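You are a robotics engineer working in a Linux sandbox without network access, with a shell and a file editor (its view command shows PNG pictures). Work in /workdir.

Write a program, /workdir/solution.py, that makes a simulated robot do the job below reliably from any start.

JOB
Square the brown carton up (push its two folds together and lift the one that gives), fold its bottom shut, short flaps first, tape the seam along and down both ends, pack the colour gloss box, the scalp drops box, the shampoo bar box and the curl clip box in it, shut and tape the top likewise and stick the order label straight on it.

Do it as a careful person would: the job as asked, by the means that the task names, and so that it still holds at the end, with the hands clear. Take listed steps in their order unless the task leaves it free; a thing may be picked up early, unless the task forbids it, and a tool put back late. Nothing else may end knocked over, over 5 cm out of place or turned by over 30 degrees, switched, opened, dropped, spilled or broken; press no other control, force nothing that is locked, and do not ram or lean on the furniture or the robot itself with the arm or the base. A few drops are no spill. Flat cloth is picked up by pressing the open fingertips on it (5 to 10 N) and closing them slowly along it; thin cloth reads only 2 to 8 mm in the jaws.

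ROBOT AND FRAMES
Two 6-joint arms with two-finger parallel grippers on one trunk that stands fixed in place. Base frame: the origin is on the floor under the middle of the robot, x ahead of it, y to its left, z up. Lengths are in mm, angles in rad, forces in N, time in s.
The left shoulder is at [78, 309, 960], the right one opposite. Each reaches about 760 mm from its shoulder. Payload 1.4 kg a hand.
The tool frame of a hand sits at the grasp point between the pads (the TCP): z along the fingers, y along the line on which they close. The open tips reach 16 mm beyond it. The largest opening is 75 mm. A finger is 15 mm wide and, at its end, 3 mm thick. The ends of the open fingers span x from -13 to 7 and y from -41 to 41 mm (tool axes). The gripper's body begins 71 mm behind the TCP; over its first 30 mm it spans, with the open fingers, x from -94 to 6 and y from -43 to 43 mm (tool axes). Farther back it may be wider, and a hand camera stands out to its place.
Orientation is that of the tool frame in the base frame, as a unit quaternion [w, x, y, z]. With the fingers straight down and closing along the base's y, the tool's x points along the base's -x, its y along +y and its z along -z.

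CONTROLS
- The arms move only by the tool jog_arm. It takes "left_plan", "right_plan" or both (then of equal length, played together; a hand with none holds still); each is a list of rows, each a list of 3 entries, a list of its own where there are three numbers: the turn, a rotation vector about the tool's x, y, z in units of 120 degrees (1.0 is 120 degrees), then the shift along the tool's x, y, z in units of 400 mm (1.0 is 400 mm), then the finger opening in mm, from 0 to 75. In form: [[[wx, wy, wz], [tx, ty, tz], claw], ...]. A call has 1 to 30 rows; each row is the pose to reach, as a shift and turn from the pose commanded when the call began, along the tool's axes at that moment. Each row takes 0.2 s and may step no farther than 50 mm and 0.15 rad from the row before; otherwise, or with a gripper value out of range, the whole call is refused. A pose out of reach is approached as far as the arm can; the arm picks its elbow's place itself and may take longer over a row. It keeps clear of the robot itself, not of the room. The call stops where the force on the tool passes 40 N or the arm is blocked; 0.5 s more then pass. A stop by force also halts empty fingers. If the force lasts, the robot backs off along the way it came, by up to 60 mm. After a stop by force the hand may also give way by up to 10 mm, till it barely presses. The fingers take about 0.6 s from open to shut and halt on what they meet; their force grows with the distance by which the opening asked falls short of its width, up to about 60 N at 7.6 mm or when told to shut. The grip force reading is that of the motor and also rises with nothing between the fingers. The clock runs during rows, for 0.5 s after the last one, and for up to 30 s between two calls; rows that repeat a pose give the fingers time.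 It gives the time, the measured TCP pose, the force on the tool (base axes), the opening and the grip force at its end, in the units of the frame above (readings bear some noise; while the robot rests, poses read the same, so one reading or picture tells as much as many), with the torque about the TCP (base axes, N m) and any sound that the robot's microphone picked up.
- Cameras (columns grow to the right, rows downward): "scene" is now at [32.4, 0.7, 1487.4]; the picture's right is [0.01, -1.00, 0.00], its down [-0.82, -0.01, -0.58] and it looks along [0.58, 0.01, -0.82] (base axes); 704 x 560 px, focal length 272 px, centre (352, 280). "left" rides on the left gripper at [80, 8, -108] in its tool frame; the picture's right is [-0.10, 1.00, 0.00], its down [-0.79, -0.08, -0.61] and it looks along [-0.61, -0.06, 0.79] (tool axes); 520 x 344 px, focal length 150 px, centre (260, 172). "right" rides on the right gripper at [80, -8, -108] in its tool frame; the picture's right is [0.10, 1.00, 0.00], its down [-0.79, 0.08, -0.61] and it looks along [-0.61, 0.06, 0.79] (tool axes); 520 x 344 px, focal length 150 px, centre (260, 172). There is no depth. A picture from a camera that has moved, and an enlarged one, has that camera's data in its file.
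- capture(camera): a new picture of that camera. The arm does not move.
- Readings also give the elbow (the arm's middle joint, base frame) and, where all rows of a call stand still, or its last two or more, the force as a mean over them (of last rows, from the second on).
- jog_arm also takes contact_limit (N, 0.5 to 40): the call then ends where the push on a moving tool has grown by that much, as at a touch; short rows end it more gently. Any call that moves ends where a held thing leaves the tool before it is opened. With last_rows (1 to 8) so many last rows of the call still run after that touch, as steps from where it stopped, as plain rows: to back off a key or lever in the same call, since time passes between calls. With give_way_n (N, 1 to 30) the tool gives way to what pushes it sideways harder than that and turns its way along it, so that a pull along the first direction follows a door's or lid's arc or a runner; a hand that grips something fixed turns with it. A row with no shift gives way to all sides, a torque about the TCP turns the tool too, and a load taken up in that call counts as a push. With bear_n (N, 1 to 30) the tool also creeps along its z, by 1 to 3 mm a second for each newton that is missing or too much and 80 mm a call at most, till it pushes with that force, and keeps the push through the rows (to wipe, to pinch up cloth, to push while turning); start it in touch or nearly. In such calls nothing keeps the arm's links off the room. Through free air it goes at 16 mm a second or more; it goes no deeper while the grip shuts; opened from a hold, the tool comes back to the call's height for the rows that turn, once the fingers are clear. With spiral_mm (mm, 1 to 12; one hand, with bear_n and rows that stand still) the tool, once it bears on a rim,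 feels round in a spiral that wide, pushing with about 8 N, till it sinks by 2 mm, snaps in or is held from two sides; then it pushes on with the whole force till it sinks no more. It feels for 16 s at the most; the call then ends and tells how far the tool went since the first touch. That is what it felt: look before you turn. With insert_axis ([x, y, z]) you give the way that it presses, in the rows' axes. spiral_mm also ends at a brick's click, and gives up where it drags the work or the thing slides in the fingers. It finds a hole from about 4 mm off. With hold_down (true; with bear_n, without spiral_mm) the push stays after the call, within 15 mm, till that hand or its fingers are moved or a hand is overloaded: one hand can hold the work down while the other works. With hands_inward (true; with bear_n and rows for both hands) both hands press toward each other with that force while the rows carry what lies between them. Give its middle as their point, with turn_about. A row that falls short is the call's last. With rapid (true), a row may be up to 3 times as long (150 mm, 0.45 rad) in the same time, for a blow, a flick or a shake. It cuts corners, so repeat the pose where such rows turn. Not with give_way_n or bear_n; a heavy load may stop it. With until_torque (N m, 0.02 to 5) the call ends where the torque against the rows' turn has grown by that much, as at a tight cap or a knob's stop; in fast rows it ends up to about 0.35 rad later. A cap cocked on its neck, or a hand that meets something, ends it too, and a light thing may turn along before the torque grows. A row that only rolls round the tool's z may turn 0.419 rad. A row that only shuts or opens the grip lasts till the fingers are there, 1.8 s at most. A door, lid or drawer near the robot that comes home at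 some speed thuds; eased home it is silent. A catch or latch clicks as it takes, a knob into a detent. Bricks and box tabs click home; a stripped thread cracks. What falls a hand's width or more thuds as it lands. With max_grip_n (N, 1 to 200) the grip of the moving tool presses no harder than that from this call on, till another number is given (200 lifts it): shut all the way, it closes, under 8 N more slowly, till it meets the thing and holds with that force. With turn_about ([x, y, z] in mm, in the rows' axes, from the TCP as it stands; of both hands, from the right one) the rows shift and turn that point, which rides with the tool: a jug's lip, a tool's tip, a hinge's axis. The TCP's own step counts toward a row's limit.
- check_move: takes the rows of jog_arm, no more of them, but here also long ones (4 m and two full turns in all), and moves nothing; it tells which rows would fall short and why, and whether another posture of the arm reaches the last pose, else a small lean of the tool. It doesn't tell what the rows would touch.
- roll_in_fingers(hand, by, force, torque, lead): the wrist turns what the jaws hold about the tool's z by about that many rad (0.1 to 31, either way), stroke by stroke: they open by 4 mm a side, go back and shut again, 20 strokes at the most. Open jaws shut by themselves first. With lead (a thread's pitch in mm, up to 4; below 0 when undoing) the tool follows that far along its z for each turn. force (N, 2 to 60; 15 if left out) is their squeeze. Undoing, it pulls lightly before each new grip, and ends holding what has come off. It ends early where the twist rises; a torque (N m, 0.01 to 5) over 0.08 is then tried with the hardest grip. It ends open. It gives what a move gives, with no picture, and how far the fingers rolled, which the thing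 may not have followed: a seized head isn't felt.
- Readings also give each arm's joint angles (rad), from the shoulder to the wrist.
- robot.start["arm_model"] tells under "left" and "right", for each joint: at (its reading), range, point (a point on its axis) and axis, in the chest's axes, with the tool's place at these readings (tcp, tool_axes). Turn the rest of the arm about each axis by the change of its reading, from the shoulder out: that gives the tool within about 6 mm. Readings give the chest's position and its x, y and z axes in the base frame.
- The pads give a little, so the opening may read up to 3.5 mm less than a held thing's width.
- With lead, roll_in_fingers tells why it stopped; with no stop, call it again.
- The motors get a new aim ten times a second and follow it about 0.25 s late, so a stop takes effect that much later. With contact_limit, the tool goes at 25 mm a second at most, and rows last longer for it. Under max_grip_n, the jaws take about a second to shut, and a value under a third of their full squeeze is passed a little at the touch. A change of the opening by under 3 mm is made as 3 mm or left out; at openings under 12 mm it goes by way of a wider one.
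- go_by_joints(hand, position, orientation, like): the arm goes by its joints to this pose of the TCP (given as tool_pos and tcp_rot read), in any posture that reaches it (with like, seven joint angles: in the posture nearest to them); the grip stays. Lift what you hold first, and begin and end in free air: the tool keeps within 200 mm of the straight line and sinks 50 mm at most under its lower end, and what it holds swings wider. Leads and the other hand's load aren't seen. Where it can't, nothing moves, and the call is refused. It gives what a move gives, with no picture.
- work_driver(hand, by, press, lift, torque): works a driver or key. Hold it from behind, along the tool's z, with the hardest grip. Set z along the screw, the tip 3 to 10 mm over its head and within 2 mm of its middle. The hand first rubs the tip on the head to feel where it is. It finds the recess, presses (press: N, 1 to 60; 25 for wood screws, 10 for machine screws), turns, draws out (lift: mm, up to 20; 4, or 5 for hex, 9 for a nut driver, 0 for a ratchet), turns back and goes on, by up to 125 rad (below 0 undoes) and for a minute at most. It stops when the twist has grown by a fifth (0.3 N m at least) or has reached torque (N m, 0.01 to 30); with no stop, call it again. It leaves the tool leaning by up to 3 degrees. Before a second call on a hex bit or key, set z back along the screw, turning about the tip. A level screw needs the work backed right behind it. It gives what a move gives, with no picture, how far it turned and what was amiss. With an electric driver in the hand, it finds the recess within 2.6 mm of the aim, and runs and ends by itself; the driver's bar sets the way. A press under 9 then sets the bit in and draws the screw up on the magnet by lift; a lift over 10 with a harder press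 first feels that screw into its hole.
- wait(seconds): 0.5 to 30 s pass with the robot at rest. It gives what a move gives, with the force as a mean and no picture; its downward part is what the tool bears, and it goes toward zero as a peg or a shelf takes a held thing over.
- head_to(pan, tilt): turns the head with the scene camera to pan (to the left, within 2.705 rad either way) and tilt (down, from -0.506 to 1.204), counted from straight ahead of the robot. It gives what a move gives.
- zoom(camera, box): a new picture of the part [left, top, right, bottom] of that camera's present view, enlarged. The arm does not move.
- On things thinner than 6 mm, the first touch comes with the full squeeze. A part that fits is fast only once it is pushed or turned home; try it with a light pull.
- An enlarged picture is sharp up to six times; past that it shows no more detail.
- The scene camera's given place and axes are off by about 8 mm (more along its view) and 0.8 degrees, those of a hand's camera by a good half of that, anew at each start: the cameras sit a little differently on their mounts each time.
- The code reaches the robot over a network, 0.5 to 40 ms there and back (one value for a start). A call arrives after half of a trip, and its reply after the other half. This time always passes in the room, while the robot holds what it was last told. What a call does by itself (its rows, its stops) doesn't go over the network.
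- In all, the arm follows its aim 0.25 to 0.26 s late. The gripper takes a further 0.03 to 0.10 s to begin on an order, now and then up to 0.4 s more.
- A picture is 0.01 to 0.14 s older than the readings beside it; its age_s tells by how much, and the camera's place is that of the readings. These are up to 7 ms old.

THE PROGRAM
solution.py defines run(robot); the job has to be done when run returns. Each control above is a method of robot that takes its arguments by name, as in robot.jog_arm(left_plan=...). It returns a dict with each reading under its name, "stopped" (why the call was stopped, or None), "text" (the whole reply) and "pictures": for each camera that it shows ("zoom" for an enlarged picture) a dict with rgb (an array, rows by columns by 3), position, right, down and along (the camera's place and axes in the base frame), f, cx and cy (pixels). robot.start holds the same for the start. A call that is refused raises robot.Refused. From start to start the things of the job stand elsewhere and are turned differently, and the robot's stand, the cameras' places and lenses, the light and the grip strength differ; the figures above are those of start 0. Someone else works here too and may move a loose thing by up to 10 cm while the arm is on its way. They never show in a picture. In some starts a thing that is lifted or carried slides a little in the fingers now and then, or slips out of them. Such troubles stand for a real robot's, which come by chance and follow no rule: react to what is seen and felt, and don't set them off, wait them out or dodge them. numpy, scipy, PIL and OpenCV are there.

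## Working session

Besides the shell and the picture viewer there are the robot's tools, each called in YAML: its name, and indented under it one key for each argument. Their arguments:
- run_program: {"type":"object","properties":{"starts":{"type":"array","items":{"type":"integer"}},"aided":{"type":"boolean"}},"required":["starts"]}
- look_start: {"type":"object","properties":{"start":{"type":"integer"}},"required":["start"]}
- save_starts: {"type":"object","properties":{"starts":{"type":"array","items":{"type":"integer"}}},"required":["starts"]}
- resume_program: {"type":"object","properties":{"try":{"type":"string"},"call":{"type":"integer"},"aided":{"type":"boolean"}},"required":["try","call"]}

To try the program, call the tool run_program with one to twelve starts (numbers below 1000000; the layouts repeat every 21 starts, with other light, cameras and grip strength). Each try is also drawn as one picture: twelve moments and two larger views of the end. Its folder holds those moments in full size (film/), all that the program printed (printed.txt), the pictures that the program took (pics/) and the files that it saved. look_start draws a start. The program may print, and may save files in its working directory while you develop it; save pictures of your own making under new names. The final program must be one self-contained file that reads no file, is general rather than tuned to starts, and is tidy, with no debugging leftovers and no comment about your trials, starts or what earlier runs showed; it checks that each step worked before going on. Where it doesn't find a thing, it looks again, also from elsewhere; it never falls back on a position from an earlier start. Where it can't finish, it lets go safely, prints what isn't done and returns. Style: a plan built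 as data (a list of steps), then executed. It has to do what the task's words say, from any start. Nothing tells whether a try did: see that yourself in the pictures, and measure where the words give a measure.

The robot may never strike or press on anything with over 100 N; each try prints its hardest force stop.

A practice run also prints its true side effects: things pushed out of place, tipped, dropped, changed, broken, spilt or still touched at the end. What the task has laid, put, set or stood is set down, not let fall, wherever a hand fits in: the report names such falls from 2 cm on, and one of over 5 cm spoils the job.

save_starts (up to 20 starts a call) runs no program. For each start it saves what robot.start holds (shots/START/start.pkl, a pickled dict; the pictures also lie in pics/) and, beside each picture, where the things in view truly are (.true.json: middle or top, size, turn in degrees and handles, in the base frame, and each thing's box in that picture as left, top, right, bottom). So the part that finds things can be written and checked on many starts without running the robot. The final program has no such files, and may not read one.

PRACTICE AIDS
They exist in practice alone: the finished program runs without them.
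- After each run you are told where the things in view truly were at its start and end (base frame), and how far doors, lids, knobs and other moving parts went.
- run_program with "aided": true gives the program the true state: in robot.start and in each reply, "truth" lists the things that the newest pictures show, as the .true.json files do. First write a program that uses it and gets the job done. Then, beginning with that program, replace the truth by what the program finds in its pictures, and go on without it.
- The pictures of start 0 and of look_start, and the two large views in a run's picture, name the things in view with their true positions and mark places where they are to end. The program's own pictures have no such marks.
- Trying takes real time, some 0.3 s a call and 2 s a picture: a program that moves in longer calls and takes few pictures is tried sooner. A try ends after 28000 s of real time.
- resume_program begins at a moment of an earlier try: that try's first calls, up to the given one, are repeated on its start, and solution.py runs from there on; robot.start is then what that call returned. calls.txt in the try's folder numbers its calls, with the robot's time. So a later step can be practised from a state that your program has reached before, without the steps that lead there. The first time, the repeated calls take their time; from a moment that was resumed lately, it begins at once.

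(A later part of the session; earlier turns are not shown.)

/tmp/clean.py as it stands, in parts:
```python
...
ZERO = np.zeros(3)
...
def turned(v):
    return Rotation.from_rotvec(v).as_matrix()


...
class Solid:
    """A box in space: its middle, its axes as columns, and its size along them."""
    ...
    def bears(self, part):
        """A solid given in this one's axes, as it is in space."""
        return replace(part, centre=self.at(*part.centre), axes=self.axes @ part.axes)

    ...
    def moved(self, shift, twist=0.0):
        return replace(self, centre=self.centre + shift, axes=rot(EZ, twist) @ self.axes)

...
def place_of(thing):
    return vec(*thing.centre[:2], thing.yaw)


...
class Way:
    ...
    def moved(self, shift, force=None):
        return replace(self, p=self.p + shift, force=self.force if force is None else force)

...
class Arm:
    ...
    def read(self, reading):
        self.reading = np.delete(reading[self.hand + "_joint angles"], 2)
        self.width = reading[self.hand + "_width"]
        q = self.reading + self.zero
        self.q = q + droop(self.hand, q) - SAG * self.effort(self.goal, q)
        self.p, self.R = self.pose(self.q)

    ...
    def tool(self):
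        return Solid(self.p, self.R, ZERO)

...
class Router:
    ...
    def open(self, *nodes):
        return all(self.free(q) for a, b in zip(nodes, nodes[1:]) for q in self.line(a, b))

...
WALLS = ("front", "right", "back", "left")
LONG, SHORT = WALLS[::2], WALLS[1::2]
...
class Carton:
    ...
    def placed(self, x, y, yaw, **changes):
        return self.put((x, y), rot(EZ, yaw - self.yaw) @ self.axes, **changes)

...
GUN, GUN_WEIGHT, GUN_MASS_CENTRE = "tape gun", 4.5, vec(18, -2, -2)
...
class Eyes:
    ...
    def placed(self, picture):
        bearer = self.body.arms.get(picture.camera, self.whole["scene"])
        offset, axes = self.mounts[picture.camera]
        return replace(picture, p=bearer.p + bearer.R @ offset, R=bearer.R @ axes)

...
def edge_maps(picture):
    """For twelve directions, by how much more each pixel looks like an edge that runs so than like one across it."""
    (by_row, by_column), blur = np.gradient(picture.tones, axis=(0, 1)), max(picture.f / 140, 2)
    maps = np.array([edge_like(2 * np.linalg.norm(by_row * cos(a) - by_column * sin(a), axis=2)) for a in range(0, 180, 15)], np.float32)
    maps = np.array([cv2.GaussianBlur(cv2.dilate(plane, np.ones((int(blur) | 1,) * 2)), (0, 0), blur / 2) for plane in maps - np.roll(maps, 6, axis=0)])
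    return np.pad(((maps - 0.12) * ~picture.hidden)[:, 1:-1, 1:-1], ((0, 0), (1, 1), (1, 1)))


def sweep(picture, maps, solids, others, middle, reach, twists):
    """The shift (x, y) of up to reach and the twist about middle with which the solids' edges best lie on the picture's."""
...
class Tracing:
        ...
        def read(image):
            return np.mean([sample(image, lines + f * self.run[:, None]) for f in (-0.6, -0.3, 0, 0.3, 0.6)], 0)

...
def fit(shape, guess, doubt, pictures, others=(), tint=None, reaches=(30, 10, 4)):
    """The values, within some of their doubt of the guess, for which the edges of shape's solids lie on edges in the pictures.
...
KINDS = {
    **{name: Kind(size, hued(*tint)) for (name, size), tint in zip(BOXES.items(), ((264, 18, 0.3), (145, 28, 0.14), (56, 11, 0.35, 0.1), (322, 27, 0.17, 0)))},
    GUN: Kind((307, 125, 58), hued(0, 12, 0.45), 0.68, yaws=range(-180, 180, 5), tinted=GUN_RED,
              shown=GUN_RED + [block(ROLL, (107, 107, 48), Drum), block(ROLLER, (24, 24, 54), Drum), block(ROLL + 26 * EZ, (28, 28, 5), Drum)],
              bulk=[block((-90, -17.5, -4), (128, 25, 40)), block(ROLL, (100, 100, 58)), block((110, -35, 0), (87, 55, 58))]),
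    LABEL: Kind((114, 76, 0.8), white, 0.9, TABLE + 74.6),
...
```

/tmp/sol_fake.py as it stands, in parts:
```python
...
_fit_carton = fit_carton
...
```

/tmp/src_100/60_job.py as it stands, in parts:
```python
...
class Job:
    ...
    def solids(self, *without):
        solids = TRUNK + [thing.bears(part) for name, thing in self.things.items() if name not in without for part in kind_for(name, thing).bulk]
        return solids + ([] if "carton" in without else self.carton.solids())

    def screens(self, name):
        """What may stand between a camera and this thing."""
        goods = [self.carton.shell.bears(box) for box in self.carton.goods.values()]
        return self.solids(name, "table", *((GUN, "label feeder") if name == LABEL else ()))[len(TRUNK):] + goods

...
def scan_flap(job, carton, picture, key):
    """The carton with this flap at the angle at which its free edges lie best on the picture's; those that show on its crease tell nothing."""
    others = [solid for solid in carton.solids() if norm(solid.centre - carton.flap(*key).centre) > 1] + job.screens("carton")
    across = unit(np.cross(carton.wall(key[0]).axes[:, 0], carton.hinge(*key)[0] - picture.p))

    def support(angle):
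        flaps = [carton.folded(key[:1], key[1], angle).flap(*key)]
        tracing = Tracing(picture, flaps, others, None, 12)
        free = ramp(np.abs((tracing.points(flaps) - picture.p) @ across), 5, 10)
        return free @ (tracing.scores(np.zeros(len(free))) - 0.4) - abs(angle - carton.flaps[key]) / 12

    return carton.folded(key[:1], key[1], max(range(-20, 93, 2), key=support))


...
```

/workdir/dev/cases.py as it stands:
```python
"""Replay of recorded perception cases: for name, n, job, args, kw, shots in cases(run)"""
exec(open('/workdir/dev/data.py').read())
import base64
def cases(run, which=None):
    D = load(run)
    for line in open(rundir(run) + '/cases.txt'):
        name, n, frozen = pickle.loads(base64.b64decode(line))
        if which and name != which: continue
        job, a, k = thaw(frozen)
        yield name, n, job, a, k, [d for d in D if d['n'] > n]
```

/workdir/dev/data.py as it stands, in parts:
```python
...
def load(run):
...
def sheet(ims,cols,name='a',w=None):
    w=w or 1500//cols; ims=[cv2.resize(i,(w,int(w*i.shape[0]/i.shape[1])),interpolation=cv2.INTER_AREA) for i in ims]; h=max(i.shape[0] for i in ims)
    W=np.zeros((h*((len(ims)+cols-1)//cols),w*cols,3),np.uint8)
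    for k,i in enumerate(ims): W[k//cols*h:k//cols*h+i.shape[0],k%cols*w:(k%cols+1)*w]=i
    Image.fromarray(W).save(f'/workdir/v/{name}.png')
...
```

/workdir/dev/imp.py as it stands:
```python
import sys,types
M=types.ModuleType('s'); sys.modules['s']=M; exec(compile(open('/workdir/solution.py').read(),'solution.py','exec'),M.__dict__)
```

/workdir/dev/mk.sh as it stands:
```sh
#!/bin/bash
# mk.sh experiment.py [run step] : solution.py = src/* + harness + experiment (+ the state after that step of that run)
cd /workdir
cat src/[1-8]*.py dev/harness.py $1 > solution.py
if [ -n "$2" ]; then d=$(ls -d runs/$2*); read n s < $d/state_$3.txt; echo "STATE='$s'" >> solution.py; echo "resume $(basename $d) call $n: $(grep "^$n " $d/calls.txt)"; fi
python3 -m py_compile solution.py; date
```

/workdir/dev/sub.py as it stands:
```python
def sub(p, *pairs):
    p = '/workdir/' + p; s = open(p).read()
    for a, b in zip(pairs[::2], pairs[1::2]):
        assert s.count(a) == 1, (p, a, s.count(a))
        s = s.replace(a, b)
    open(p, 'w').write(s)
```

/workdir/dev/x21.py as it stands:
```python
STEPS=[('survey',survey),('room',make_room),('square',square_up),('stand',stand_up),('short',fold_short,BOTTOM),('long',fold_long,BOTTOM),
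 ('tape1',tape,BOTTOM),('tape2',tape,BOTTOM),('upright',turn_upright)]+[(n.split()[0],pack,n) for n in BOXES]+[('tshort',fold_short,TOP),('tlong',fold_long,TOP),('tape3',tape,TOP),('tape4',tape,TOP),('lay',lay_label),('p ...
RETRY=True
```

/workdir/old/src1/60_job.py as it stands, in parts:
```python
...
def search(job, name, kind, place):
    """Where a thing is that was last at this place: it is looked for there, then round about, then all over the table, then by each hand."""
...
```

```bash
cd /workdir; echo 70; sed -n '/== stand done/,/== short done/p' runs/103_start70/out.txt | grep -v "??\|^aim" | tr -s ' ' | cut -c1-170 | grep -v "trace [1-6] " | head -30; echo 84; grep -B12 -A14 "MISHAP shampoo" runs/103_start84/out.txt | grep -v "??\|^aim" | tr -s ' ' | cut -c1-170; echo 78;  grep -B10 -A6 "MISHAP tape4" runs/103_start78/out.txt | grep -v "??\|^aim" | tr -s ' ' | cut -c1-170
```

```text
70
== stand done #221 t=441.0 cpu=15.3
 seen #222 [ 423. -141. 864.] psi=105.8 ang=85.6 s=[0.48, 0.49, 0.32, 0.48, 0.48, 0.34] moved=[0.1 0.1] 0.1
 TRUE #222 [ 422.9 -138.2 864. ] psi=106.6 ang=85.6 up=[-0. -0.] n=11
fold {'left': (('left', -1), 0.0), 'right': (('right', -1), 0.0)}
 seen #228 [ 422.9 -140.8 864. ] psi=105.9 ang=85.6 s=[0.48, 0.48] moved=[-0.1 0.2] 0.0
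 TRUE #228 [ 422.8 -138.2 864. ] psi=106.6 ang=85.6 up=[ 0. -0.] n=11
 near #231 t=464.2 l tip=[388.5 -46.6 977.6] e=[-1.3 -0.4 1.6] re=[ 0.2 0.2 -0.2] w=48.7
 near #231 t=464.2 r tip=[ 446.1 -234.7 967.3] e=[ 0. -0.2 -2. ] re=[ 0.1 0.2 -0.1] w=49.5
 trace 7 f=1.3 lag=-4 l a=63 e=[-4. 3. -7.] r a=63 e=[ 1. -1. -0.]
 trace 8 f=1.2 lag=-2 l a=72 e=[-5. 6. -7.] r a=72 e=[ 1. -3. 2.]
 trace 9 f=1.1 lag=-1 l a=72 e=[-4. 5. -6.] r a=72 e=[ 1. -3. 2.]
 seen #250 [ 426.6 -140.8 864. ] psi=103.9 ang=86.7 fb=-3 rb=40 lb=44 s=[0.53, 0.53, 0.53, 0.53, 0.53] moved=[3.7 0. ] 2.5
 TRUE #250 [ 426.1 -137.9 864.4] psi=104.9 ang=87.0 rb=40 up=[-0.3 -0.3] n=5
fold {'left': (('left', -1), 0.0), 'right': (('right', -1), 0.0)}
 seen #257 [ 426.5 -140.6 864. ] psi=103.9 ang=87.0 fb=-3 rb=40 lb=44 s=[0.53, 0.53] moved=[-0.1 0.2] -0.1
 TRUE #257 [ 426.6 -138. 864. ] psi=104.5 ang=87.0 lb=45 rb=40 up=[-0. -0.] n=11
 near #258 t=527.5 l tip=[404.1 -58.3 947.9] e=[-0.8 0.6 -1. ] re=[ 0.1 -0. -0.4] w=0.0
 near #258 t=527.5 r tip=[ 451.1 -231.5 951. ] e=[-0.2 -0.9 1. ] re=[ 0.1 -0.2 -0.2] w=0.0
 trace 7 f=1.0 lag=-2 l a=103 e=[-0. -0. -2.] r a=103 e=[ 0. -9. 2.]
 trace 8 f=0.9 lag=-1 l a=112 e=[-0. -1. -1.] r a=112 e=[ 1. -8. 3.]
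 trace 9 f=0.8 lag=0 l a=121 e=[-1. -1. -1.] r a=121 e=[ 1. -7. 5.]
 trace 10 f=0.9 lag=-1 l a=130 e=[-1. 0. -1.] r a=130 e=[ 2. -1. 1.]
 trace 11 f=0.8 lag=2 l a=139 e=[ 1. 1. -1.] r a=139 e=[4. 2. 5.]
 trace 12 f=0.9 lag=2 l a=148 e=[-2. -2. -1.] r a=148 e=[ 4. -0. 4.]
 trace 13 f=1.0 lag=-2 l a=148 e=[-3. -1. -2.] r a=148 e=[ 4. -2. 2.]
 seen #282 [ 426.5 -139. 864. ] psi=103.5 ang=87.2 fb=-3 rb=29 lb=52 s=[0.46, 0.46, 0.43, 0.46, 0.43] moved=[-0. 1.6] -0.3
 TRUE #282 [ 426.3 -136.5 864. ] psi=104.3 ang=87.4 up=[-0. 0.] n=4
MISHAP short the short flaps do not stay down # 282
 seen #292 [ 426.5 -139. 864. ] psi=103.5 ang=87.2 fb=-3 rb=29 lb=52 s=[0.46, 0.46, 0.31, 0.32, 0.46, 0.33] moved=[0. 0.] 0.0
 TRUE #292 [ 426.3 -136.5 864. ] psi=104.3 ang=87.4 up=[-0. 0.] n=4
84
carry shampoo bar box left [ 0. -2. 13.6] [0.0, -0.53, -0.85] [549.5 273.7 66.9] -> [504.8 -76.3 13.4]
 confirm [546.5 273.7 67.1 -3.6] 1.1
 down #831 t=1603.9 l tip=[555.4 269.1 751.7] e=[-0.7 -0.5 0.4] re=[ 0. 0. -0.1] w=74.5
 shut #832 t=1606.4 l tip=[558.6 268.8 751.5] e=[ 2.4 -0.9 0.1] re=[ 0.2 -0.3 -0.1] w=49.3
 lift #833 t=1608.4 l tip=[556.3 270.6 808.9] e=[0.1 0.9 2.4] re=[ 0. -0.6 0.1] w=49.3
 reseat [-2.1 -1.5 0.3] [-0.1 0.5 -0.3] 0.93
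 true ([499.0, -67.0, 941.0], 12.0, 9) est [498.5 -64.5 940.6] was [499.7 -62.3 940. ]
 lower #842 t=1621.0 l tip=[503.4 -71.8 942. ] e=[-2.4 1.4 -3.6] re=[ 0.3 0.6 -0.1] w=49.3
 lower #845 t=1625.4 l tip=[511.9 -79.6 905.9] e=[ 5.4 -6. 11.9] re=[-1.6 -1.8 -0.1] w=49.3
MISHAP shampoo the shampoo bar box does not get down to its place # 845
 reseat [0.1 0. 0.5] [-0. 1.2 -0. ] 1.11
 true ([552.0, 273.0, 808.0], 66.0, 0) est [546.4 273.9 806.3] was [546.5 273.9 806.7]
 lower #860 t=1643.0 l tip=[557.5 269.6 806.9] e=[-0.2 -1.3 0.5] re=[-0. -0.2 -0. ] w=49.3
 lower #863 t=1647.2 l tip=[560.3 271.8 758.6] e=[2.6 1. 1.2] re=[-0. -0.3 0. ] w=49.3
 set #864 t=1648.5 l tip=[556.7 270.3 751.2] e=[-0.9 -0.6 -0.1] re=[-0. 0.2 -0.2] w=49.3
 free #867 t=1652.6 l tip=[556.8 269.4 775.9] e=[-0.8 -1.4 -0.4] re=[-0. -0. -0.3] w=61.2
 seen #872 [464.9 -24.2 789.8] psi=-76.4 ang=87.8 fb=90 rb=90 bb=90 lb=90 s=[0.56, 0.56] moved=[ 0.2 -0. ] 0.1
 TRUE #872 [464.2 -28.8 789.9] psi=-74.6 ang=87.8 up=[0.1 0. ] n=2
 confirm [546.7 275.6 67.1] 1.01
carry shampoo bar box left [ 0. -2. 13.6] [0.0, -0.53, -0.85] [546.7 275.6 67.1] -> [505.2 -76.2 13.6]
 confirm [544.5 275.7 66.9 -1.6] 1.16
 down #881 t=1674.5 l tip=[553.4 272.6 753. ] e=[-0.7 1.1 -0.4] re=[-0.4 0.1 -0. ] w=74.2
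 shut #882 t=1677.0 l tip=[552.5 270.8 751.1] e=[-1.6 -0.8 -2.3] re=[-0.1 0.2 0.1] w=49.3
 lift #883 t=1679.0 l tip=[555.6 271. 807.8] e=[ 1.4 -0.7 -0.6] re=[-0. -0.1 -0.1] w=49.3
78
 shut #1239 t=2324.8 l tip=[389.5 -61.5 844.3] e=[-6.4 11.6 4.2] re=[2.5 1.6 0.1] w=40.3
 seen #1240 [ 416.2 -147. 789.8] psi=106.7 ang=87.6 fb=90 ft=90 rb=90 rt=90 bb=90 bt=90 lb=90 lt=90 s=[0.52, 0.52] moved=[-1. -0.2] 0.7
 TRUE #1240 [ 410.5 -146.3 790. ] psi=106.8 ang=87.4 lt=90 ft=90 bt=90 lb=90 fb=90 bb=90 up=[ 0. -0.] n=10
 reseat [-11.4 1.6 -3.9] [ 0.1 -3.9 0.9] 0.36
 true ([486.0, -379.0, 844.0], 109.0, 90) est [ 514.9 -427.4 919.2] was [ 511.1 -423.9 908. ]
 near #1248 t=2338.7 r tip=[ 525.9 -419.5 963.6] e=[ 15.2 -19.1 46.7] re=[-2.2 -7.2 -1.7] w=21.8
 roll #1249 t=2340.3 r tip=[ 526.2 -414.1 969.8] e=[ 18.2 -23. 52.6] re=[-4.1 -8.8 -2.1] w=21.8
MISHAP tape4 the tape gun is caught # 1249
 reseat [10.4 0.2 18.7] [-0.1 -7.4 0.4] 0.33
 true ([562.0, -470.0, 813.0], 40.0, 4) est [ 518. -520.4 801.4] was [ 505.2 -530.4 822.2]
 lower #1267 t=2368.0 r tip=[ 486.8 -573.2 807.4] e=[ 1.5 -1.4 0.8] re=[-0.3 -0.1 0.1] w=21.8
 lower #1270 t=2372.3 r tip=[ 498.9 -566.9 776.8] e=[12.4 4.3 18.6] re=[ 2.2 -4.7 0.3] w=21.8
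```

```bash
cd /workdir; cat dev/shorts.py; sed -n '/MISHAP short/,/== short done/p' runs/103_start70/out.txt | grep "seen\|fold" | tr -s ' ' | cut -c1-170; grep -h -B2 "== short done" runs/103_start*/out.txt | grep seen | tr -s ' ' | cut -c1-150;  grep -h -B2 "== tshort done" runs/103_start*/out.txt | grep seen | tr -s ' ' | cut -c1-150; cat > /tmp/t1.py <<'E'
exec(open('/workdir/dev/data.py').read())
ims=[]
for run,n in (('103_start70',282),('103_start78',1241)):
    D=[d for d in load(run) if d['n']>=n]
    print(D[0]['n'],D[0]['name']); ims.append(D[0]['shot']['rgb'])
sheet(ims,2,w=700)
E
python3 /tmp/t1.py
```

```text
exec(open('/workdir/dev/cases.py').read())
os.chdir('/tmp'); M.log=lambda *a:None
for run in sys.argv[1:]:
    for name,n,job,a,k,shots in cases(run,'measure'):
        if not k.get('flaps') or not shots: continue
        end=k['flaps'][0][1]
        if min(job.carton.flaps[w,end] for w in LONG)>20 or max(job.carton.flaps[w,end] for w in LONG)>42: continue
        d=shots[0]
        if d['cam']!='scene': continue
        pic=placed(job,d); maps=edge_maps(pic)
        shift=sweep(pic,maps,job.carton.solids(),job.screens('carton'),job.carton.centre,120,range(-30,31,4))
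        carton,score=M._fit_carton(job,job.carton.placed(*place_of(job.carton)+shift),pic,k['flaps'],2)
        T={t['name']:t for t in d['truth'] or []}
        out=[]
        for w in SHORT:
            key=(w,end)
            others=[s for s in carton.solids() if norm(s.centre-carton.flap(*key).centre)>1]+job.screens('carton')
            across=unit(np.cross(carton.wall(w).axes[:,0],carton.hinge(*key)[0]-pic.p))
            def support(angle):
                fl=[carton.folded([w],end,angle).flap(*key)]
                t=Tracing(pic,fl,others,None,12); free=ramp(np.abs((t.points(fl)-pic.p)@across),5,10)
                return free@(t.scores(np.zeros(len(free)))-0.4)
            A=np.arange(-10,93,2); S=np.array([support(x) for x in A]); b=carton.flaps[key]
            tr=T.get(f"brown carton {w} {'top' if end>0 else 'bottom'} flap",{}).get('now',np.nan)
            lo=A<=28; near=np.abs(A-b)<=10
            out.append(f"{w[0]} bel={b:3.0f} true={tr:3.0f} low={A[lo][S[lo].argmax()]:3d}:{S[lo].max():5.1f} near={A[near][S[near].argmax()]:3d}:{S[near].max():5.1f}")
        print(run[-2:],n,end,round(score,2),' | '.join(out),flush=True)
 seen #292 [ 426.5 -139. 864. ] psi=103.5 ang=87.2 fb=-3 rb=29 lb=52 s=[0.46, 0.46, 0.31, 0.32, 0.46, 0.33] moved=[0. 0.] 0.0
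fold {'left': (('left', -1), 0.0), 'right': (('right', -1), 0.0)}
 seen #298 [ 426.5 -139. 864. ] psi=103.5 ang=87.2 fb=-3 rb=29 lb=52 s=[0.46, 0.46] moved=[0. 0.] 0.0
 seen #316 [ 427.7 -142.2 864. ] psi=103.3 ang=87.4 fb=-3 rb=95 lb=94 s=[0.53, 0.53, 0.52, 0.46, 0.46] moved=[ 1.2 -3.3] -0.2
fold {'left': (('left', -1), 0.0), 'right': (('right', -1), 0.0)}
 seen #323 [ 427.7 -142.2 864. ] psi=103.3 ang=87.4 fb=-3 rb=95 lb=94 s=[0.51, 0.51] moved=[0. 0.] 0.0
 seen #343 [ 427.8 -142. 864. ] psi=103.2 ang=87.2 fb=-3 rb=92 lb=96 s=[0.53, 0.53, 0.49, 0.53, 0.46] moved=[0.1 0.2] -0.1
 seen #321 [438. -89.2 864. ] psi=102.0 ang=87.4 fb=-2 rb=90 lb=91 s=[0.55, 0.55, 0.55, 0.55, 0.54] moved=[0.7 1.3] -0.0
 seen #343 [ 427.8 -142. 864. ] psi=103.2 ang=87.2 fb=-3 rb=92 lb=96 s=[0.53, 0.53, 0.49, 0.53, 0.46] moved=[0.1 0.2] -0.1
 seen #294 [ 443.9 -133.7 864. ] psi=100.4 ang=87.7 rb=96 lb=94 s=[0.57, 0.57, 0.59, 0.5, 0.47] moved=[0.3 1.3] -1.3
 seen #301 [ 437. -144.4 864. ] psi=100.2 ang=87.9 rb=88 lb=94 s=[0.52, 0.52, 0.53, 0.52, 0.53] moved=[ 1.9 -0.1] -1.4
 seen #332 [ 411.9 -116.3 864. ] psi=103.5 ang=87.9 rb=94 lb=92 s=[0.55, 0.55, 0.55, 0.56, 0.56] moved=[0.9 0.7] 0.0
 seen #278 [ 418.9 -138.3 864. ] psi=103.9 ang=87.2 rb=92 lb=92 s=[0.56, 0.56, 0.56, 0.56, 0.56] moved=[-0.3 0.7] 0.1
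 seen #378 [ 428.2 -140.9 864. ] psi=100.4 ang=87.4 rb=88 lb=92 s=[0.53, 0.53, 0.53, 0.53, 0.53] moved=[0.8 1.1] -0.4
 seen #641 [ 434.3 -132.9 864. ] psi=103.6 ang=87.0 rb=93 lb=94 s=[0.54, 0.54, 0.55, 0.54, 0.44] moved=[-0.2 3.2] -0.1
 seen #266 [ 418.7 -100.2 864. ] psi=101.8 ang=87.4 fb=-3 rb=90 lb=92 s=[0.57, 0.57, 0.58, 0.57, 0.58] moved=[-0.2 0.7] -0.4
 seen #360 [ 427.1 -142.5 864. ] psi=103.8 ang=87.2 rb=94 bb=4 lb=93 s=[0.5, 0.5, 0.5, 0.5, 0.5] moved=[3.2 2.4] 0.1
 seen #355 [ 477.1 -101.2 864. ] psi=103.9 ang=86.1 rb=101 lb=98 s=[0.49, 0.49, 0.42, 0.44, 0.41] moved=[1.2 2.7] -1.0
 seen #951 [ 436.2 -135.3 789.8] psi=-70.4 ang=87.2 fb=90 rb=90 rt=94 bb=90 lb=90 lt=64 s=[0.55, 0.56, 0.55, 0.57, 0.56] moved=[ 0.9 -0.1] -0.1
 seen #986 [ 419.1 -146.2 789.8] psi=-73.7 ang=87.5 fb=90 ft=-2 rb=90 rt=93 bb=90 lb=90 lt=64 s=[0.53, 0.53, 0.54, 0.55, 0.55] moved=[-0.3 0.1] -0.1
 seen #934 [ 438.8 -135.2 789.8] psi=-74.3 ang=87.4 fb=90 rb=90 rt=94 bb=90 lb=90 lt=63 s=[0.6, 0.61, 0.6, 0.62, 0.62] moved=[ 0.6 -0. ] 0.0
 seen #966 [ 426.4 -145.3 789.8] psi=-70.4 ang=88.0 fb=90 rb=90 rt=93 bb=90 lb=90 lt=63 s=[0.55, 0.55, 0.55, 0.55, 0.55] moved=[-1.3 -0.1] -0.0
 seen #954 [ 402.6 -158.5 789.8] psi=-74.6 ang=87.2 fb=90 rb=90 rt=92 bb=90 lb=90 lt=61 s=[0.61, 0.6, 0.6, 0.61, 0.6] moved=[0. 0.] 0.0
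 seen #956 [ 415.7 -146.2 789.8] psi=-74.2 ang=87.8 fb=90 rb=90 rt=88 bb=90 lb=90 lt=63 s=[0.61, 0.61, 0.6, 0.61, 0.6] moved=[0.1 0.1] 0.1
 seen #1010 [ 418.8 -143.4 789.8] psi=-74.6 ang=87.9 fb=90 rb=90 rt=94 bb=90 lb=90 lt=63 s=[0.56, 0.55, 0.56, 0.57, 0.57] moved=[-0.4 0.3] 0.0
 seen #1264 [ 432.1 -134.9 789.8] psi=-71.1 ang=87.4 fb=90 rb=90 rt=95 bb=90 lb=90 lt=64 s=[0.59, 0.58, 0.57, 0.59, 0.59] moved=[ 0.8 -0.3] -0.0
 seen #961 [ 416. -144.4 789.8] psi=-73.2 ang=88.3 fb=90 rb=90 rt=93 bb=90 lb=90 lt=64 s=[0.57, 0.56, 0.57, 0.57, 0.58] moved=[-0.5 0.2] 0.2
 seen #985 [ 416.4 -144.1 789.8] psi=-73.9 ang=87.7 fb=90 rb=90 rt=95 bb=90 lb=90 lt=64 s=[0.54, 0.54, 0.54, 0.55, 0.54] moved=[ 0.3 -0.3] 0.2
 seen #1036 [ 475.4 -105.1 789.8] psi=-74.3 ang=88.0 fb=90 rb=90 rt=52 bb=90 lb=90 lt=65 s=[0.56, 0.55, 0.56, 0.55, 0.56] moved=[ 0.1 -0.4] -0.0
282 322_zoom
1245 1313_right
```

View /workdir/v/a.png

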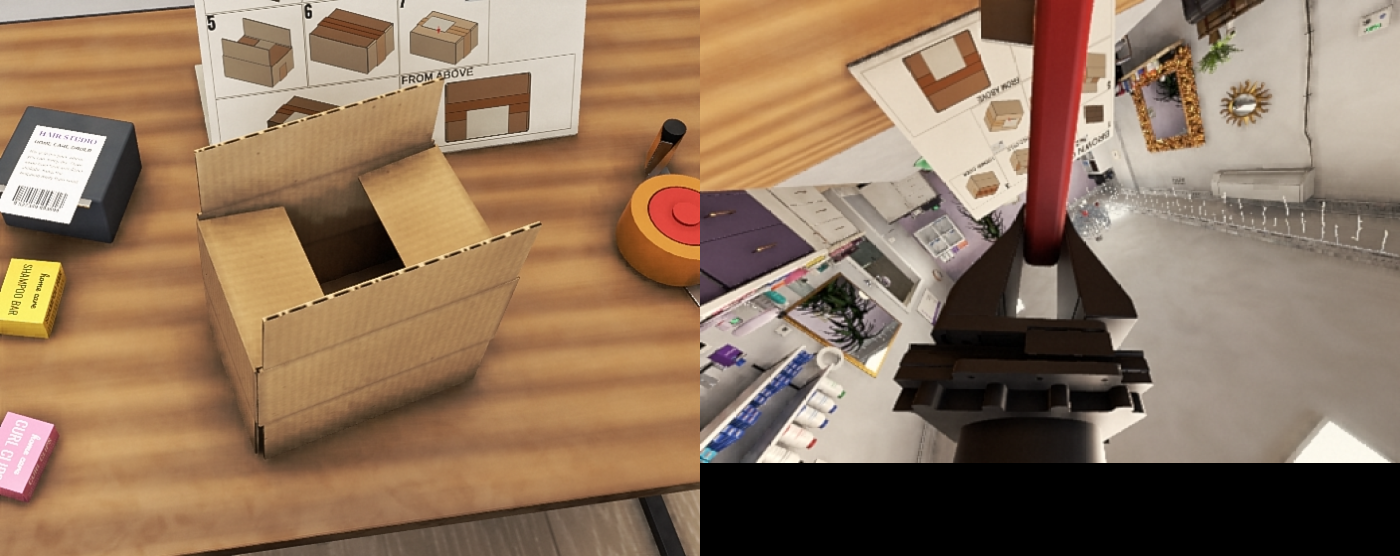

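```bash
cd /workdir; cat dev/imp.py; cp -r src /tmp/src_103; cat > /tmp/t3.py <<'E'
exec(open('/workdir/dev/cases.py').read())
os.chdir('/tmp'); M.log=lambda *a:None
for run in sys.argv[1:]:
    for name,n,job,a,k,shots in cases(run,'measure'):
        if not k.get('flaps') or not shots or len(k['flaps'])<4: continue
        end=k['flaps'][0][1]
        d=shots[0]
        if d['cam']!='scene': continue
        pic=placed(job,d); maps=edge_maps(pic)
        shift=sweep(pic,maps,job.carton.solids(),job.screens('carton'),job.carton.centre,120,range(-30,31,4))
        carton,score=M._fit_carton(job,job.carton.placed(*place_of(job.carton)+shift),pic,k['flaps'],2)
        print(run[-2:],n,end,round(score,2),[(round(job.carton.flaps[w,end]),round(carton.flaps[w,end])) for w in WALLS],flush=True)
E
python3 - <<'E'
exec(open('/workdir/dev/sub.py').read())
sub('src/60_job.py','max(range(-20, 93, 2), key=support)','max(range(-20, 93 + 18 * (key[0] in SHORT), 2), key=support)')
E
(python3 /tmp/t3.py 103_start{69,70,71,72,73,75} > /tmp/o1 & python3 /tmp/t3.py 103_start{76,77,78,79,84} 100_start6{3,4} > /tmp/o2; wait); cat /tmp/o1 /tmp/o2
```

```text
import sys,types
M=types.ModuleType('s'); sys.modules['s']=M; exec(compile(open('/workdir/solution.py').read(),'solution.py','exec'),M.__dict__)
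69 288 -1 0.53 [(0, -1), (43, 43), (0, -2), (43, 43)]
69 320 -1 0.55 [(-1, -2), (89, 90), (-1, -1), (89, 91)]
69 917 1 0.57 [(0, 0), (43, 43), (0, -1), (43, 45)]
69 950 1 0.56 [(0, -1), (89, 94), (-1, 0), (62, 64)]
70 249 -1 0.53 [(0, -3), (43, 40), (0, 1), (43, 44)]
70 281 -1 0.46 [(-3, -3), (89, 29), (1, 1), (89, 52)]
70 315 -1 0.53 [(-3, -3), (43, 95), (1, 1), (52, 94)]
70 342 -1 0.53 [(-3, -3), (95, 92), (1, 1), (94, 96)]
70 952 1 0.56 [(0, -2), (43, 44), (0, 1), (43, 42)]
70 985 1 0.53 [(-2, -2), (89, 93), (1, 1), (61, 64)]
71 260 -1 0.59 [(0, -2), (43, 41), (0, -1), (43, 42)]
71 293 -1 0.57 [(-2, -2), (89, 96), (-1, -1), (89, 94)]
71 901 1 0.61 [(0, -3), (43, 41), (0, 0), (43, 41)]
71 933 1 0.61 [(-1, -2), (89, 94), (-1, -1), (62, 63)]
72 268 -1 0.53 [(0, 1), (43, 43), (0, 0), (43, 47)]
72 300 -1 0.52 [(0, 0), (89, 88), (1, 1), (89, 94)]
72 934 1 0.57 [(0, -1), (43, 46), (0, -1), (43, 42)]
72 965 1 0.55 [(0, 0), (89, 93), (-1, -2), (61, 63)]
73 297 -1 0.58 [(0, -2), (43, 37), (0, -1), (43, 42)]
73 331 -1 0.55 [(-2, -2), (89, 94), (-1, -1), (89, 92)]
73 919 1 0.64 [(0, 0), (43, 43), (0, 0), (43, 39)]
73 953 1 0.6 [(0, 0), (89, 92), (0, 0), (61, 61)]
75 244 -1 0.58 [(0, 1), (43, 41), (0, -2), (43, 42)]
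75 277 -1 0.56 [(1, 1), (89, 92), (-2, -1), (89, 92)]
75 923 1 0.6 [(0, 1), (43, 41), (0, -1), (43, 41)]
75 955 1 0.61 [(1, 1), (89, 88), (-1, -1), (64, 63)]
76 346 -1 0.54 [(0, -1), (43, 41), (0, 0), (43, 42)]
76 377 -1 0.53 [(-1, -1), (89, 88), (1, 0), (89, 93)]
76 976 1 0.58 [(0, -1), (43, 42), (0, 1), (43, 42)]
76 1009 1 0.55 [(-1, -1), (89, 94), (1, 1), (64, 63)]
77 607 -1 0.55 [(0, 1), (43, 39), (0, 1), (43, 44)]
77 640 -1 0.54 [(1, -1), (89, 94), (1, -1), (89, 92)]
77 1231 1 0.61 [(0, -1), (43, 44), (0, 0), (43, 41)]
77 1263 1 0.58 [(-1, -1), (89, 94), (0, 0), (62, 64)]
78 234 -1 0.57 [(0, -3), (43, 45), (0, 0), (43, 43)]
78 265 -1 0.57 [(-3, -3), (89, 90), (0, 0), (89, 95)]
78 927 1 0.58 [(0, -2), (43, 41), (0, 1), (43, 44)]
78 960 1 0.56 [(-1, -2), (89, 94), (0, 1), (64, 64)]
79 325 -1 0.5 [(0, 1), (43, 41), (0, 3), (43, 41)]
79 359 -1 0.5 [(1, 0), (89, 94), (3, 4), (89, 93)]
79 951 1 0.54 [(0, -1), (43, 41), (0, 0), (43, 40)]
79 984 1 0.54 [(-1, -1), (89, 95), (0, 0), (65, 64)]
84 320 -1 0.5 [(0, 0), (43, 42), (0, 2), (43, 41)]
84 354 -1 0.49 [(0, -1), (89, 101), (2, 2), (89, 98)]
84 1002 1 0.56 [(0, -2), (43, 42), (0, 1), (43, 43)]
84 1035 1 0.55 [(-2, -2), (89, 54), (1, 1), (62, 65)]
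```

```bash
cd /workdir; dev/mk.sh dev/x21.py; cat /tmp/o1 /tmp/o2 > /tmp/o0; (python3 /tmp/t3.py 103_start{69,70,71,72,73,75} > /tmp/o1 & python3 /tmp/t3.py 103_start{76,77,78,79,84} > /tmp/o2; wait); cat /tmp/o1 /tmp/o2 | diff /tmp/o0 - | grep '^[<>]'
```

```text
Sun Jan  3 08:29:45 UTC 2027
< 70 281 -1 0.46 [(-3, -3), (89, 29), (1, 1), (89, 52)]
< 70 315 -1 0.53 [(-3, -3), (43, 95), (1, 1), (52, 94)]
> 70 281 -1 0.52 [(-3, -3), (89, 104), (1, 1), (89, 100)]
> 70 315 -1 0.52 [(-3, -3), (43, 96), (1, 1), (52, 94)]
< 71 293 -1 0.57 [(-2, -2), (89, 96), (-1, -1), (89, 94)]
> 71 293 -1 0.57 [(-2, -2), (89, 96), (-1, -1), (89, 96)]
< 71 933 1 0.61 [(-1, -2), (89, 94), (-1, -1), (62, 63)]
> 71 933 1 0.6 [(-1, -2), (89, 94), (-1, -1), (62, 63)]
< 73 331 -1 0.55 [(-2, -2), (89, 94), (-1, -1), (89, 92)]
> 73 331 -1 0.56 [(-2, -2), (89, 94), (-1, -1), (89, 93)]
< 78 265 -1 0.57 [(-3, -3), (89, 90), (0, 0), (89, 95)]
> 78 265 -1 0.57 [(-3, -3), (89, 90), (0, 0), (89, 94)]
< 79 984 1 0.54 [(-1, -1), (89, 95), (0, 0), (65, 64)]
> 79 984 1 0.54 [(-1, -1), (89, 94), (0, 0), (65, 64)]
< 84 354 -1 0.49 [(0, -1), (89, 101), (2, 2), (89, 98)]
> 84 354 -1 0.49 [(0, -1), (89, 102), (2, 1), (89, 99)]
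< 84 1035 1 0.55 [(-2, -2), (89, 54), (1, 1), (62, 65)]
> 84 1035 1 0.54 [(-2, -2), (89, 96), (1, 1), (62, 65)]
```

```bash
cd /workdir; sed -i 's/93 + 18 \* (key/93 + 26 * (key/' src/60_job.py; grep -h -A1 "reseat" runs/10[03]_start*/out.txt | grep -v '^--' | paste - - | tr -s ' ' | awk '{print}' | python3 -c "
import sys,re,numpy as np
for l in sys.stdin:
    m=re.search(r'reseat \[(.*?)\] \[(.*?)\] (\S+).*true (.*) est \[(.*?)\] was \[(.*?)\]',l)
    if not m: continue
    v=np.array(m[1].split(),float); r=np.array(m[2].split(),float); s=float(m[3])
    if s<0.72 or np.abs(v).max()>8 or np.abs(r).max()>5: print(l.strip()[:170])
"; grep -h "reseat" runs/10[03]_start*/out.txt | wc -l; sed -n '/^def fit(/,/^def /p' src/45_fit.py
```

```text
reseat [ 0. 0.3 -0.5] [0.4 0.3 0.1] 0.68	 true ([552.0, -508.0, 828.0], 40.0, 1) est [ 545. -511.4 828.5] was [ 545. -511.1 827.7]
reseat [-0.1 -0. -0.4] [0.3 0.5 0.3] 0.69	 true ([549.0, -513.0, 826.0], 39.0, 1) est [ 542.1 -515.4 825.4] was [ 542.2 -515.1 824.6]
reseat [-0.1 -0.8 3.6] [-0.1 7.1 -0.1] 1.07	 true ([416.0, -128.0, 948.0], -165.0, 7) est [ 409.6 -129.2 943.8] was [ 410.2 -127.7 944.7]
reseat [-0. 0.3 -0.2] [0.3 0.7 0. ] 0.68	 true ([549.0, -513.0, 827.0], 39.0, 1) est [ 541.9 -514.7 826.2] was [ 541.9 -514.4 825.4]
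reseat [ 0. 0.3 -0.5] [0.2 0.6 0. ] 0.69	 true ([543.0, -509.0, 819.0], 39.0, 1) est [ 535.8 -511.9 820.7] was [ 535.8 -511.5 819.6]
reseat [ 0. 0.3 -1.2] [ 0.1 -0.4 0. ] 0.71	 true ([481.0, -462.0, 830.0], 42.0, 1) est [ 487. -464. 830.1] was [ 487. -463.5 829.3]
reseat [ 0.1 0.2 -0.9] [0.1 0.4 0. ] 0.68	 true ([491.0, -587.0, 831.0], 29.0, 1) est [ 488. -588.6 829.1] was [ 488.1 -588.3 827.9]
reseat [-1.4 -3. -1.1] [-0.2 -5.3 -0.6] 1.1	 true ([408.0, -124.0, 944.0], -162.0, 8) est [ 403. -127.5 944.1] was [ 405.2 -124.9 942.5]
reseat [0. 0.4 1.1] [ 0.2 -3.3 0.1] 0.71	 true ([498.0, -606.0, 826.0], 28.0, 4) est [ 495.7 -606.5 823.4] was [ 494.9 -606.4 827.2]
reseat [7.8 0.1 8.9] [0.2 3.3 0.3] 0.75	 true ([506.0, -600.0, 821.0], 28.0, 1) est [ 502.6 -603.3 817.7] was [ 493.6 -607.7 820.4]
reseat [ 0.9 -0.9 4.4] [-0.1 7.5 -0.2] 1.14	 true ([373.0, -150.0, 945.0], 15.0, 8) est [ 373.7 -155.3 942.6] was [ 374.5 -153.8 944.5]
reseat [-11.4 1.6 -3.9] [ 0.1 -3.9 0.9] 0.36	 true ([486.0, -379.0, 844.0], 109.0, 90) est [ 514.9 -427.4 919.2] was [ 511.1 -423.9 908. ]
reseat [10.4 0.2 18.7] [-0.1 -7.4 0.4] 0.33	 true ([562.0, -470.0, 813.0], 40.0, 4) est [ 518. -520.4 801.4] was [ 505.2 -530.4 822.2]
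reseat [-0.3 0.5 0.4] [ 0.1 0.9 -0. ] 0.7	 true ([522.0, -527.0, 824.0], 38.0, 1) est [ 525.9 -525.2 823.8] was [ 525.8 -524.8 823.5]
324
def fit(shape, guess, doubt, pictures, others=(), tint=None, reaches=(30, 10, 4)):
    """The values, within some of their doubt of the guess, for which the edges of shape's solids lie on edges in the pictures.

    It also gives how well they then do, about 0.2 where there is nothing and over 0.5 where the thing is.
    """
    rng, x, doubt = np.random.default_rng(0), np.zeros(len(guess)), vec(*doubt)
    for reach in reaches:
        tracings = [Tracing(picture, shape(guess + x * doubt), list(others), tint, reach) for picture in pictures]
        nudged = [shape(guess + (x + 0.01 * step) * doubt) for step in np.eye(len(x))]
        slopes = [np.array([tracing.offsets(solids) / 0.01 for solids in nudged]) for tracing in tracings]
        spread = np.minimum(1.5, 0.6 / (np.hstack([np.abs(slope) / tracing.span for slope, tracing in zip(slopes, tracings)]).max(1, initial=1e-6)))
        best = np.zeros(len(x))
        for size in np.geomspace(1, 0.04, 22):
            trials = best + size * spread * rng.normal(size=(160, len(x))) * (rng.random((160, len(x))) < rng.random((160, 1))**2 + 1 / len(x))
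            trials[0] = best
            score = sum(tracing.scores(trials @ slope).sum(1) for slope, tracing in zip(slopes, tracings))
            best = trials[np.argmax(score - 0.5 * ((x + trials)**2).sum(1))]
        x = x + best
    scores = np.concatenate([tracing.scores(best @ slope) for slope, tracing in zip(slopes, tracings)])
    return guess + x * doubt, float(scores.sum() / (len(scores) + 10))


def block(centre, size, kind=Solid, axes=np.eye(3)):
```

```bash
cd /workdir; cat > /tmp/t1.py <<'E'
exec(open('/workdir/dev/cases.py').read())
M.log=lambda *a:None
name,n,job,a,k,sh=[c for c in cases('103_start78','measure') if c[1]<=1240][-1]
held,arm=job.held,job.body.right
kind=KINDS[GUN]
for d in [d for d in sh if d['cam']=='right'][:2]:
    picture=placed(job,d); print(d['n'],[(t['centre'],t['yaw'],t['tilt']) for t in d['truth'] if 'gun' in t['name']])
    for slide in (0,15,30,45,60,75,90):
        base=held.seat.moved(slide*held.seat.axes[:,0])
        seat=lambda v: Solid(v[:3], turned(v[3:]), ZERO).bears(base)
        t=time.time()
        v,score=fit(lambda v: [arm.tool.bears(seat(v)).bears(part) for part in kind.shown], np.zeros(6), (5, 1, 5, 0.01, 0.07, 0.01),[picture], [], kind.tint, (16, 7, 3))
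        print(slide,v[:3].round(1),np.degrees(v[3:]).round(1),round(score,2),arm.tool.bears(seat(v)).centre.round(),round(time.time()-t,2))
E
python3 /tmp/t1.py
```

```text
1245 [([486.0, -379.0, 844.0], 109.0, 90)]
0 [-11.4   1.6  -3.9] [ 0.1 -3.9  0.9] 0.36 [ 515. -428.  919.] 0.07
15 [ 7.2  1.4 17.1] [ 0.6 -6.5 -0.4] 0.52 [ 528. -403.  887.] 0.06
30 [ 0.3  1.2 13.8] [ 0.3 -2.8  0.1] 0.56 [ 523. -399.  880.] 0.06
45 [ 1.1  1.1 14.8] [ 0.1 -0.8  0.3] 0.71 [ 520. -391.  867.] 0.06
60 [-6.4  1.1  9. ] [ 0.1 -3.7  0.4] 0.71 [ 522. -386.  862.] 0.05
75 [-2.1  0.9 10. ] [-0.3 -4.5  0.6] 1.08 [ 522. -375.  847.] 0.05
90 [-5.3  1.   9.8] [-0.  -1.8  0.4] 1.25 [ 517. -370.  836.] 0.05
1264 [([562.0, -470.0, 813.0], 40.0, 4)]
0 [10.4  0.2 18.7] [-0.1 -7.4  0.4] 0.33 [ 518. -520.  801.] 0.06
15 [ 6.2  0.4 17.9] [ 0.4 -6.3 -0.6] 0.39 [ 525. -513.  800.] 0.06
30 [ 7.   0.1 14.2] [ 0.3 -8.4 -0. ] 0.5 [ 537. -504.  799.] 0.06
45 [ 9.3  0.4 26.8] [ 0.3  0.4 -0. ] 0.84 [ 554. -491.  800.] 0.06
60 [ 0.6  0.2 18.1] [ 0.3 -5.  -0.1] 0.88 [ 556. -488.  795.] 0.05
75 [-3.   0.2 14.5] [ 0.1 -5.2 -0.2] 1.1 [ 564. -482.  795.] 0.06
90 [-15.3   0.2   6.8] [ 0.2 -7.7 -0. ] 1.09 [ 565. -482.  791.] 0.05
```

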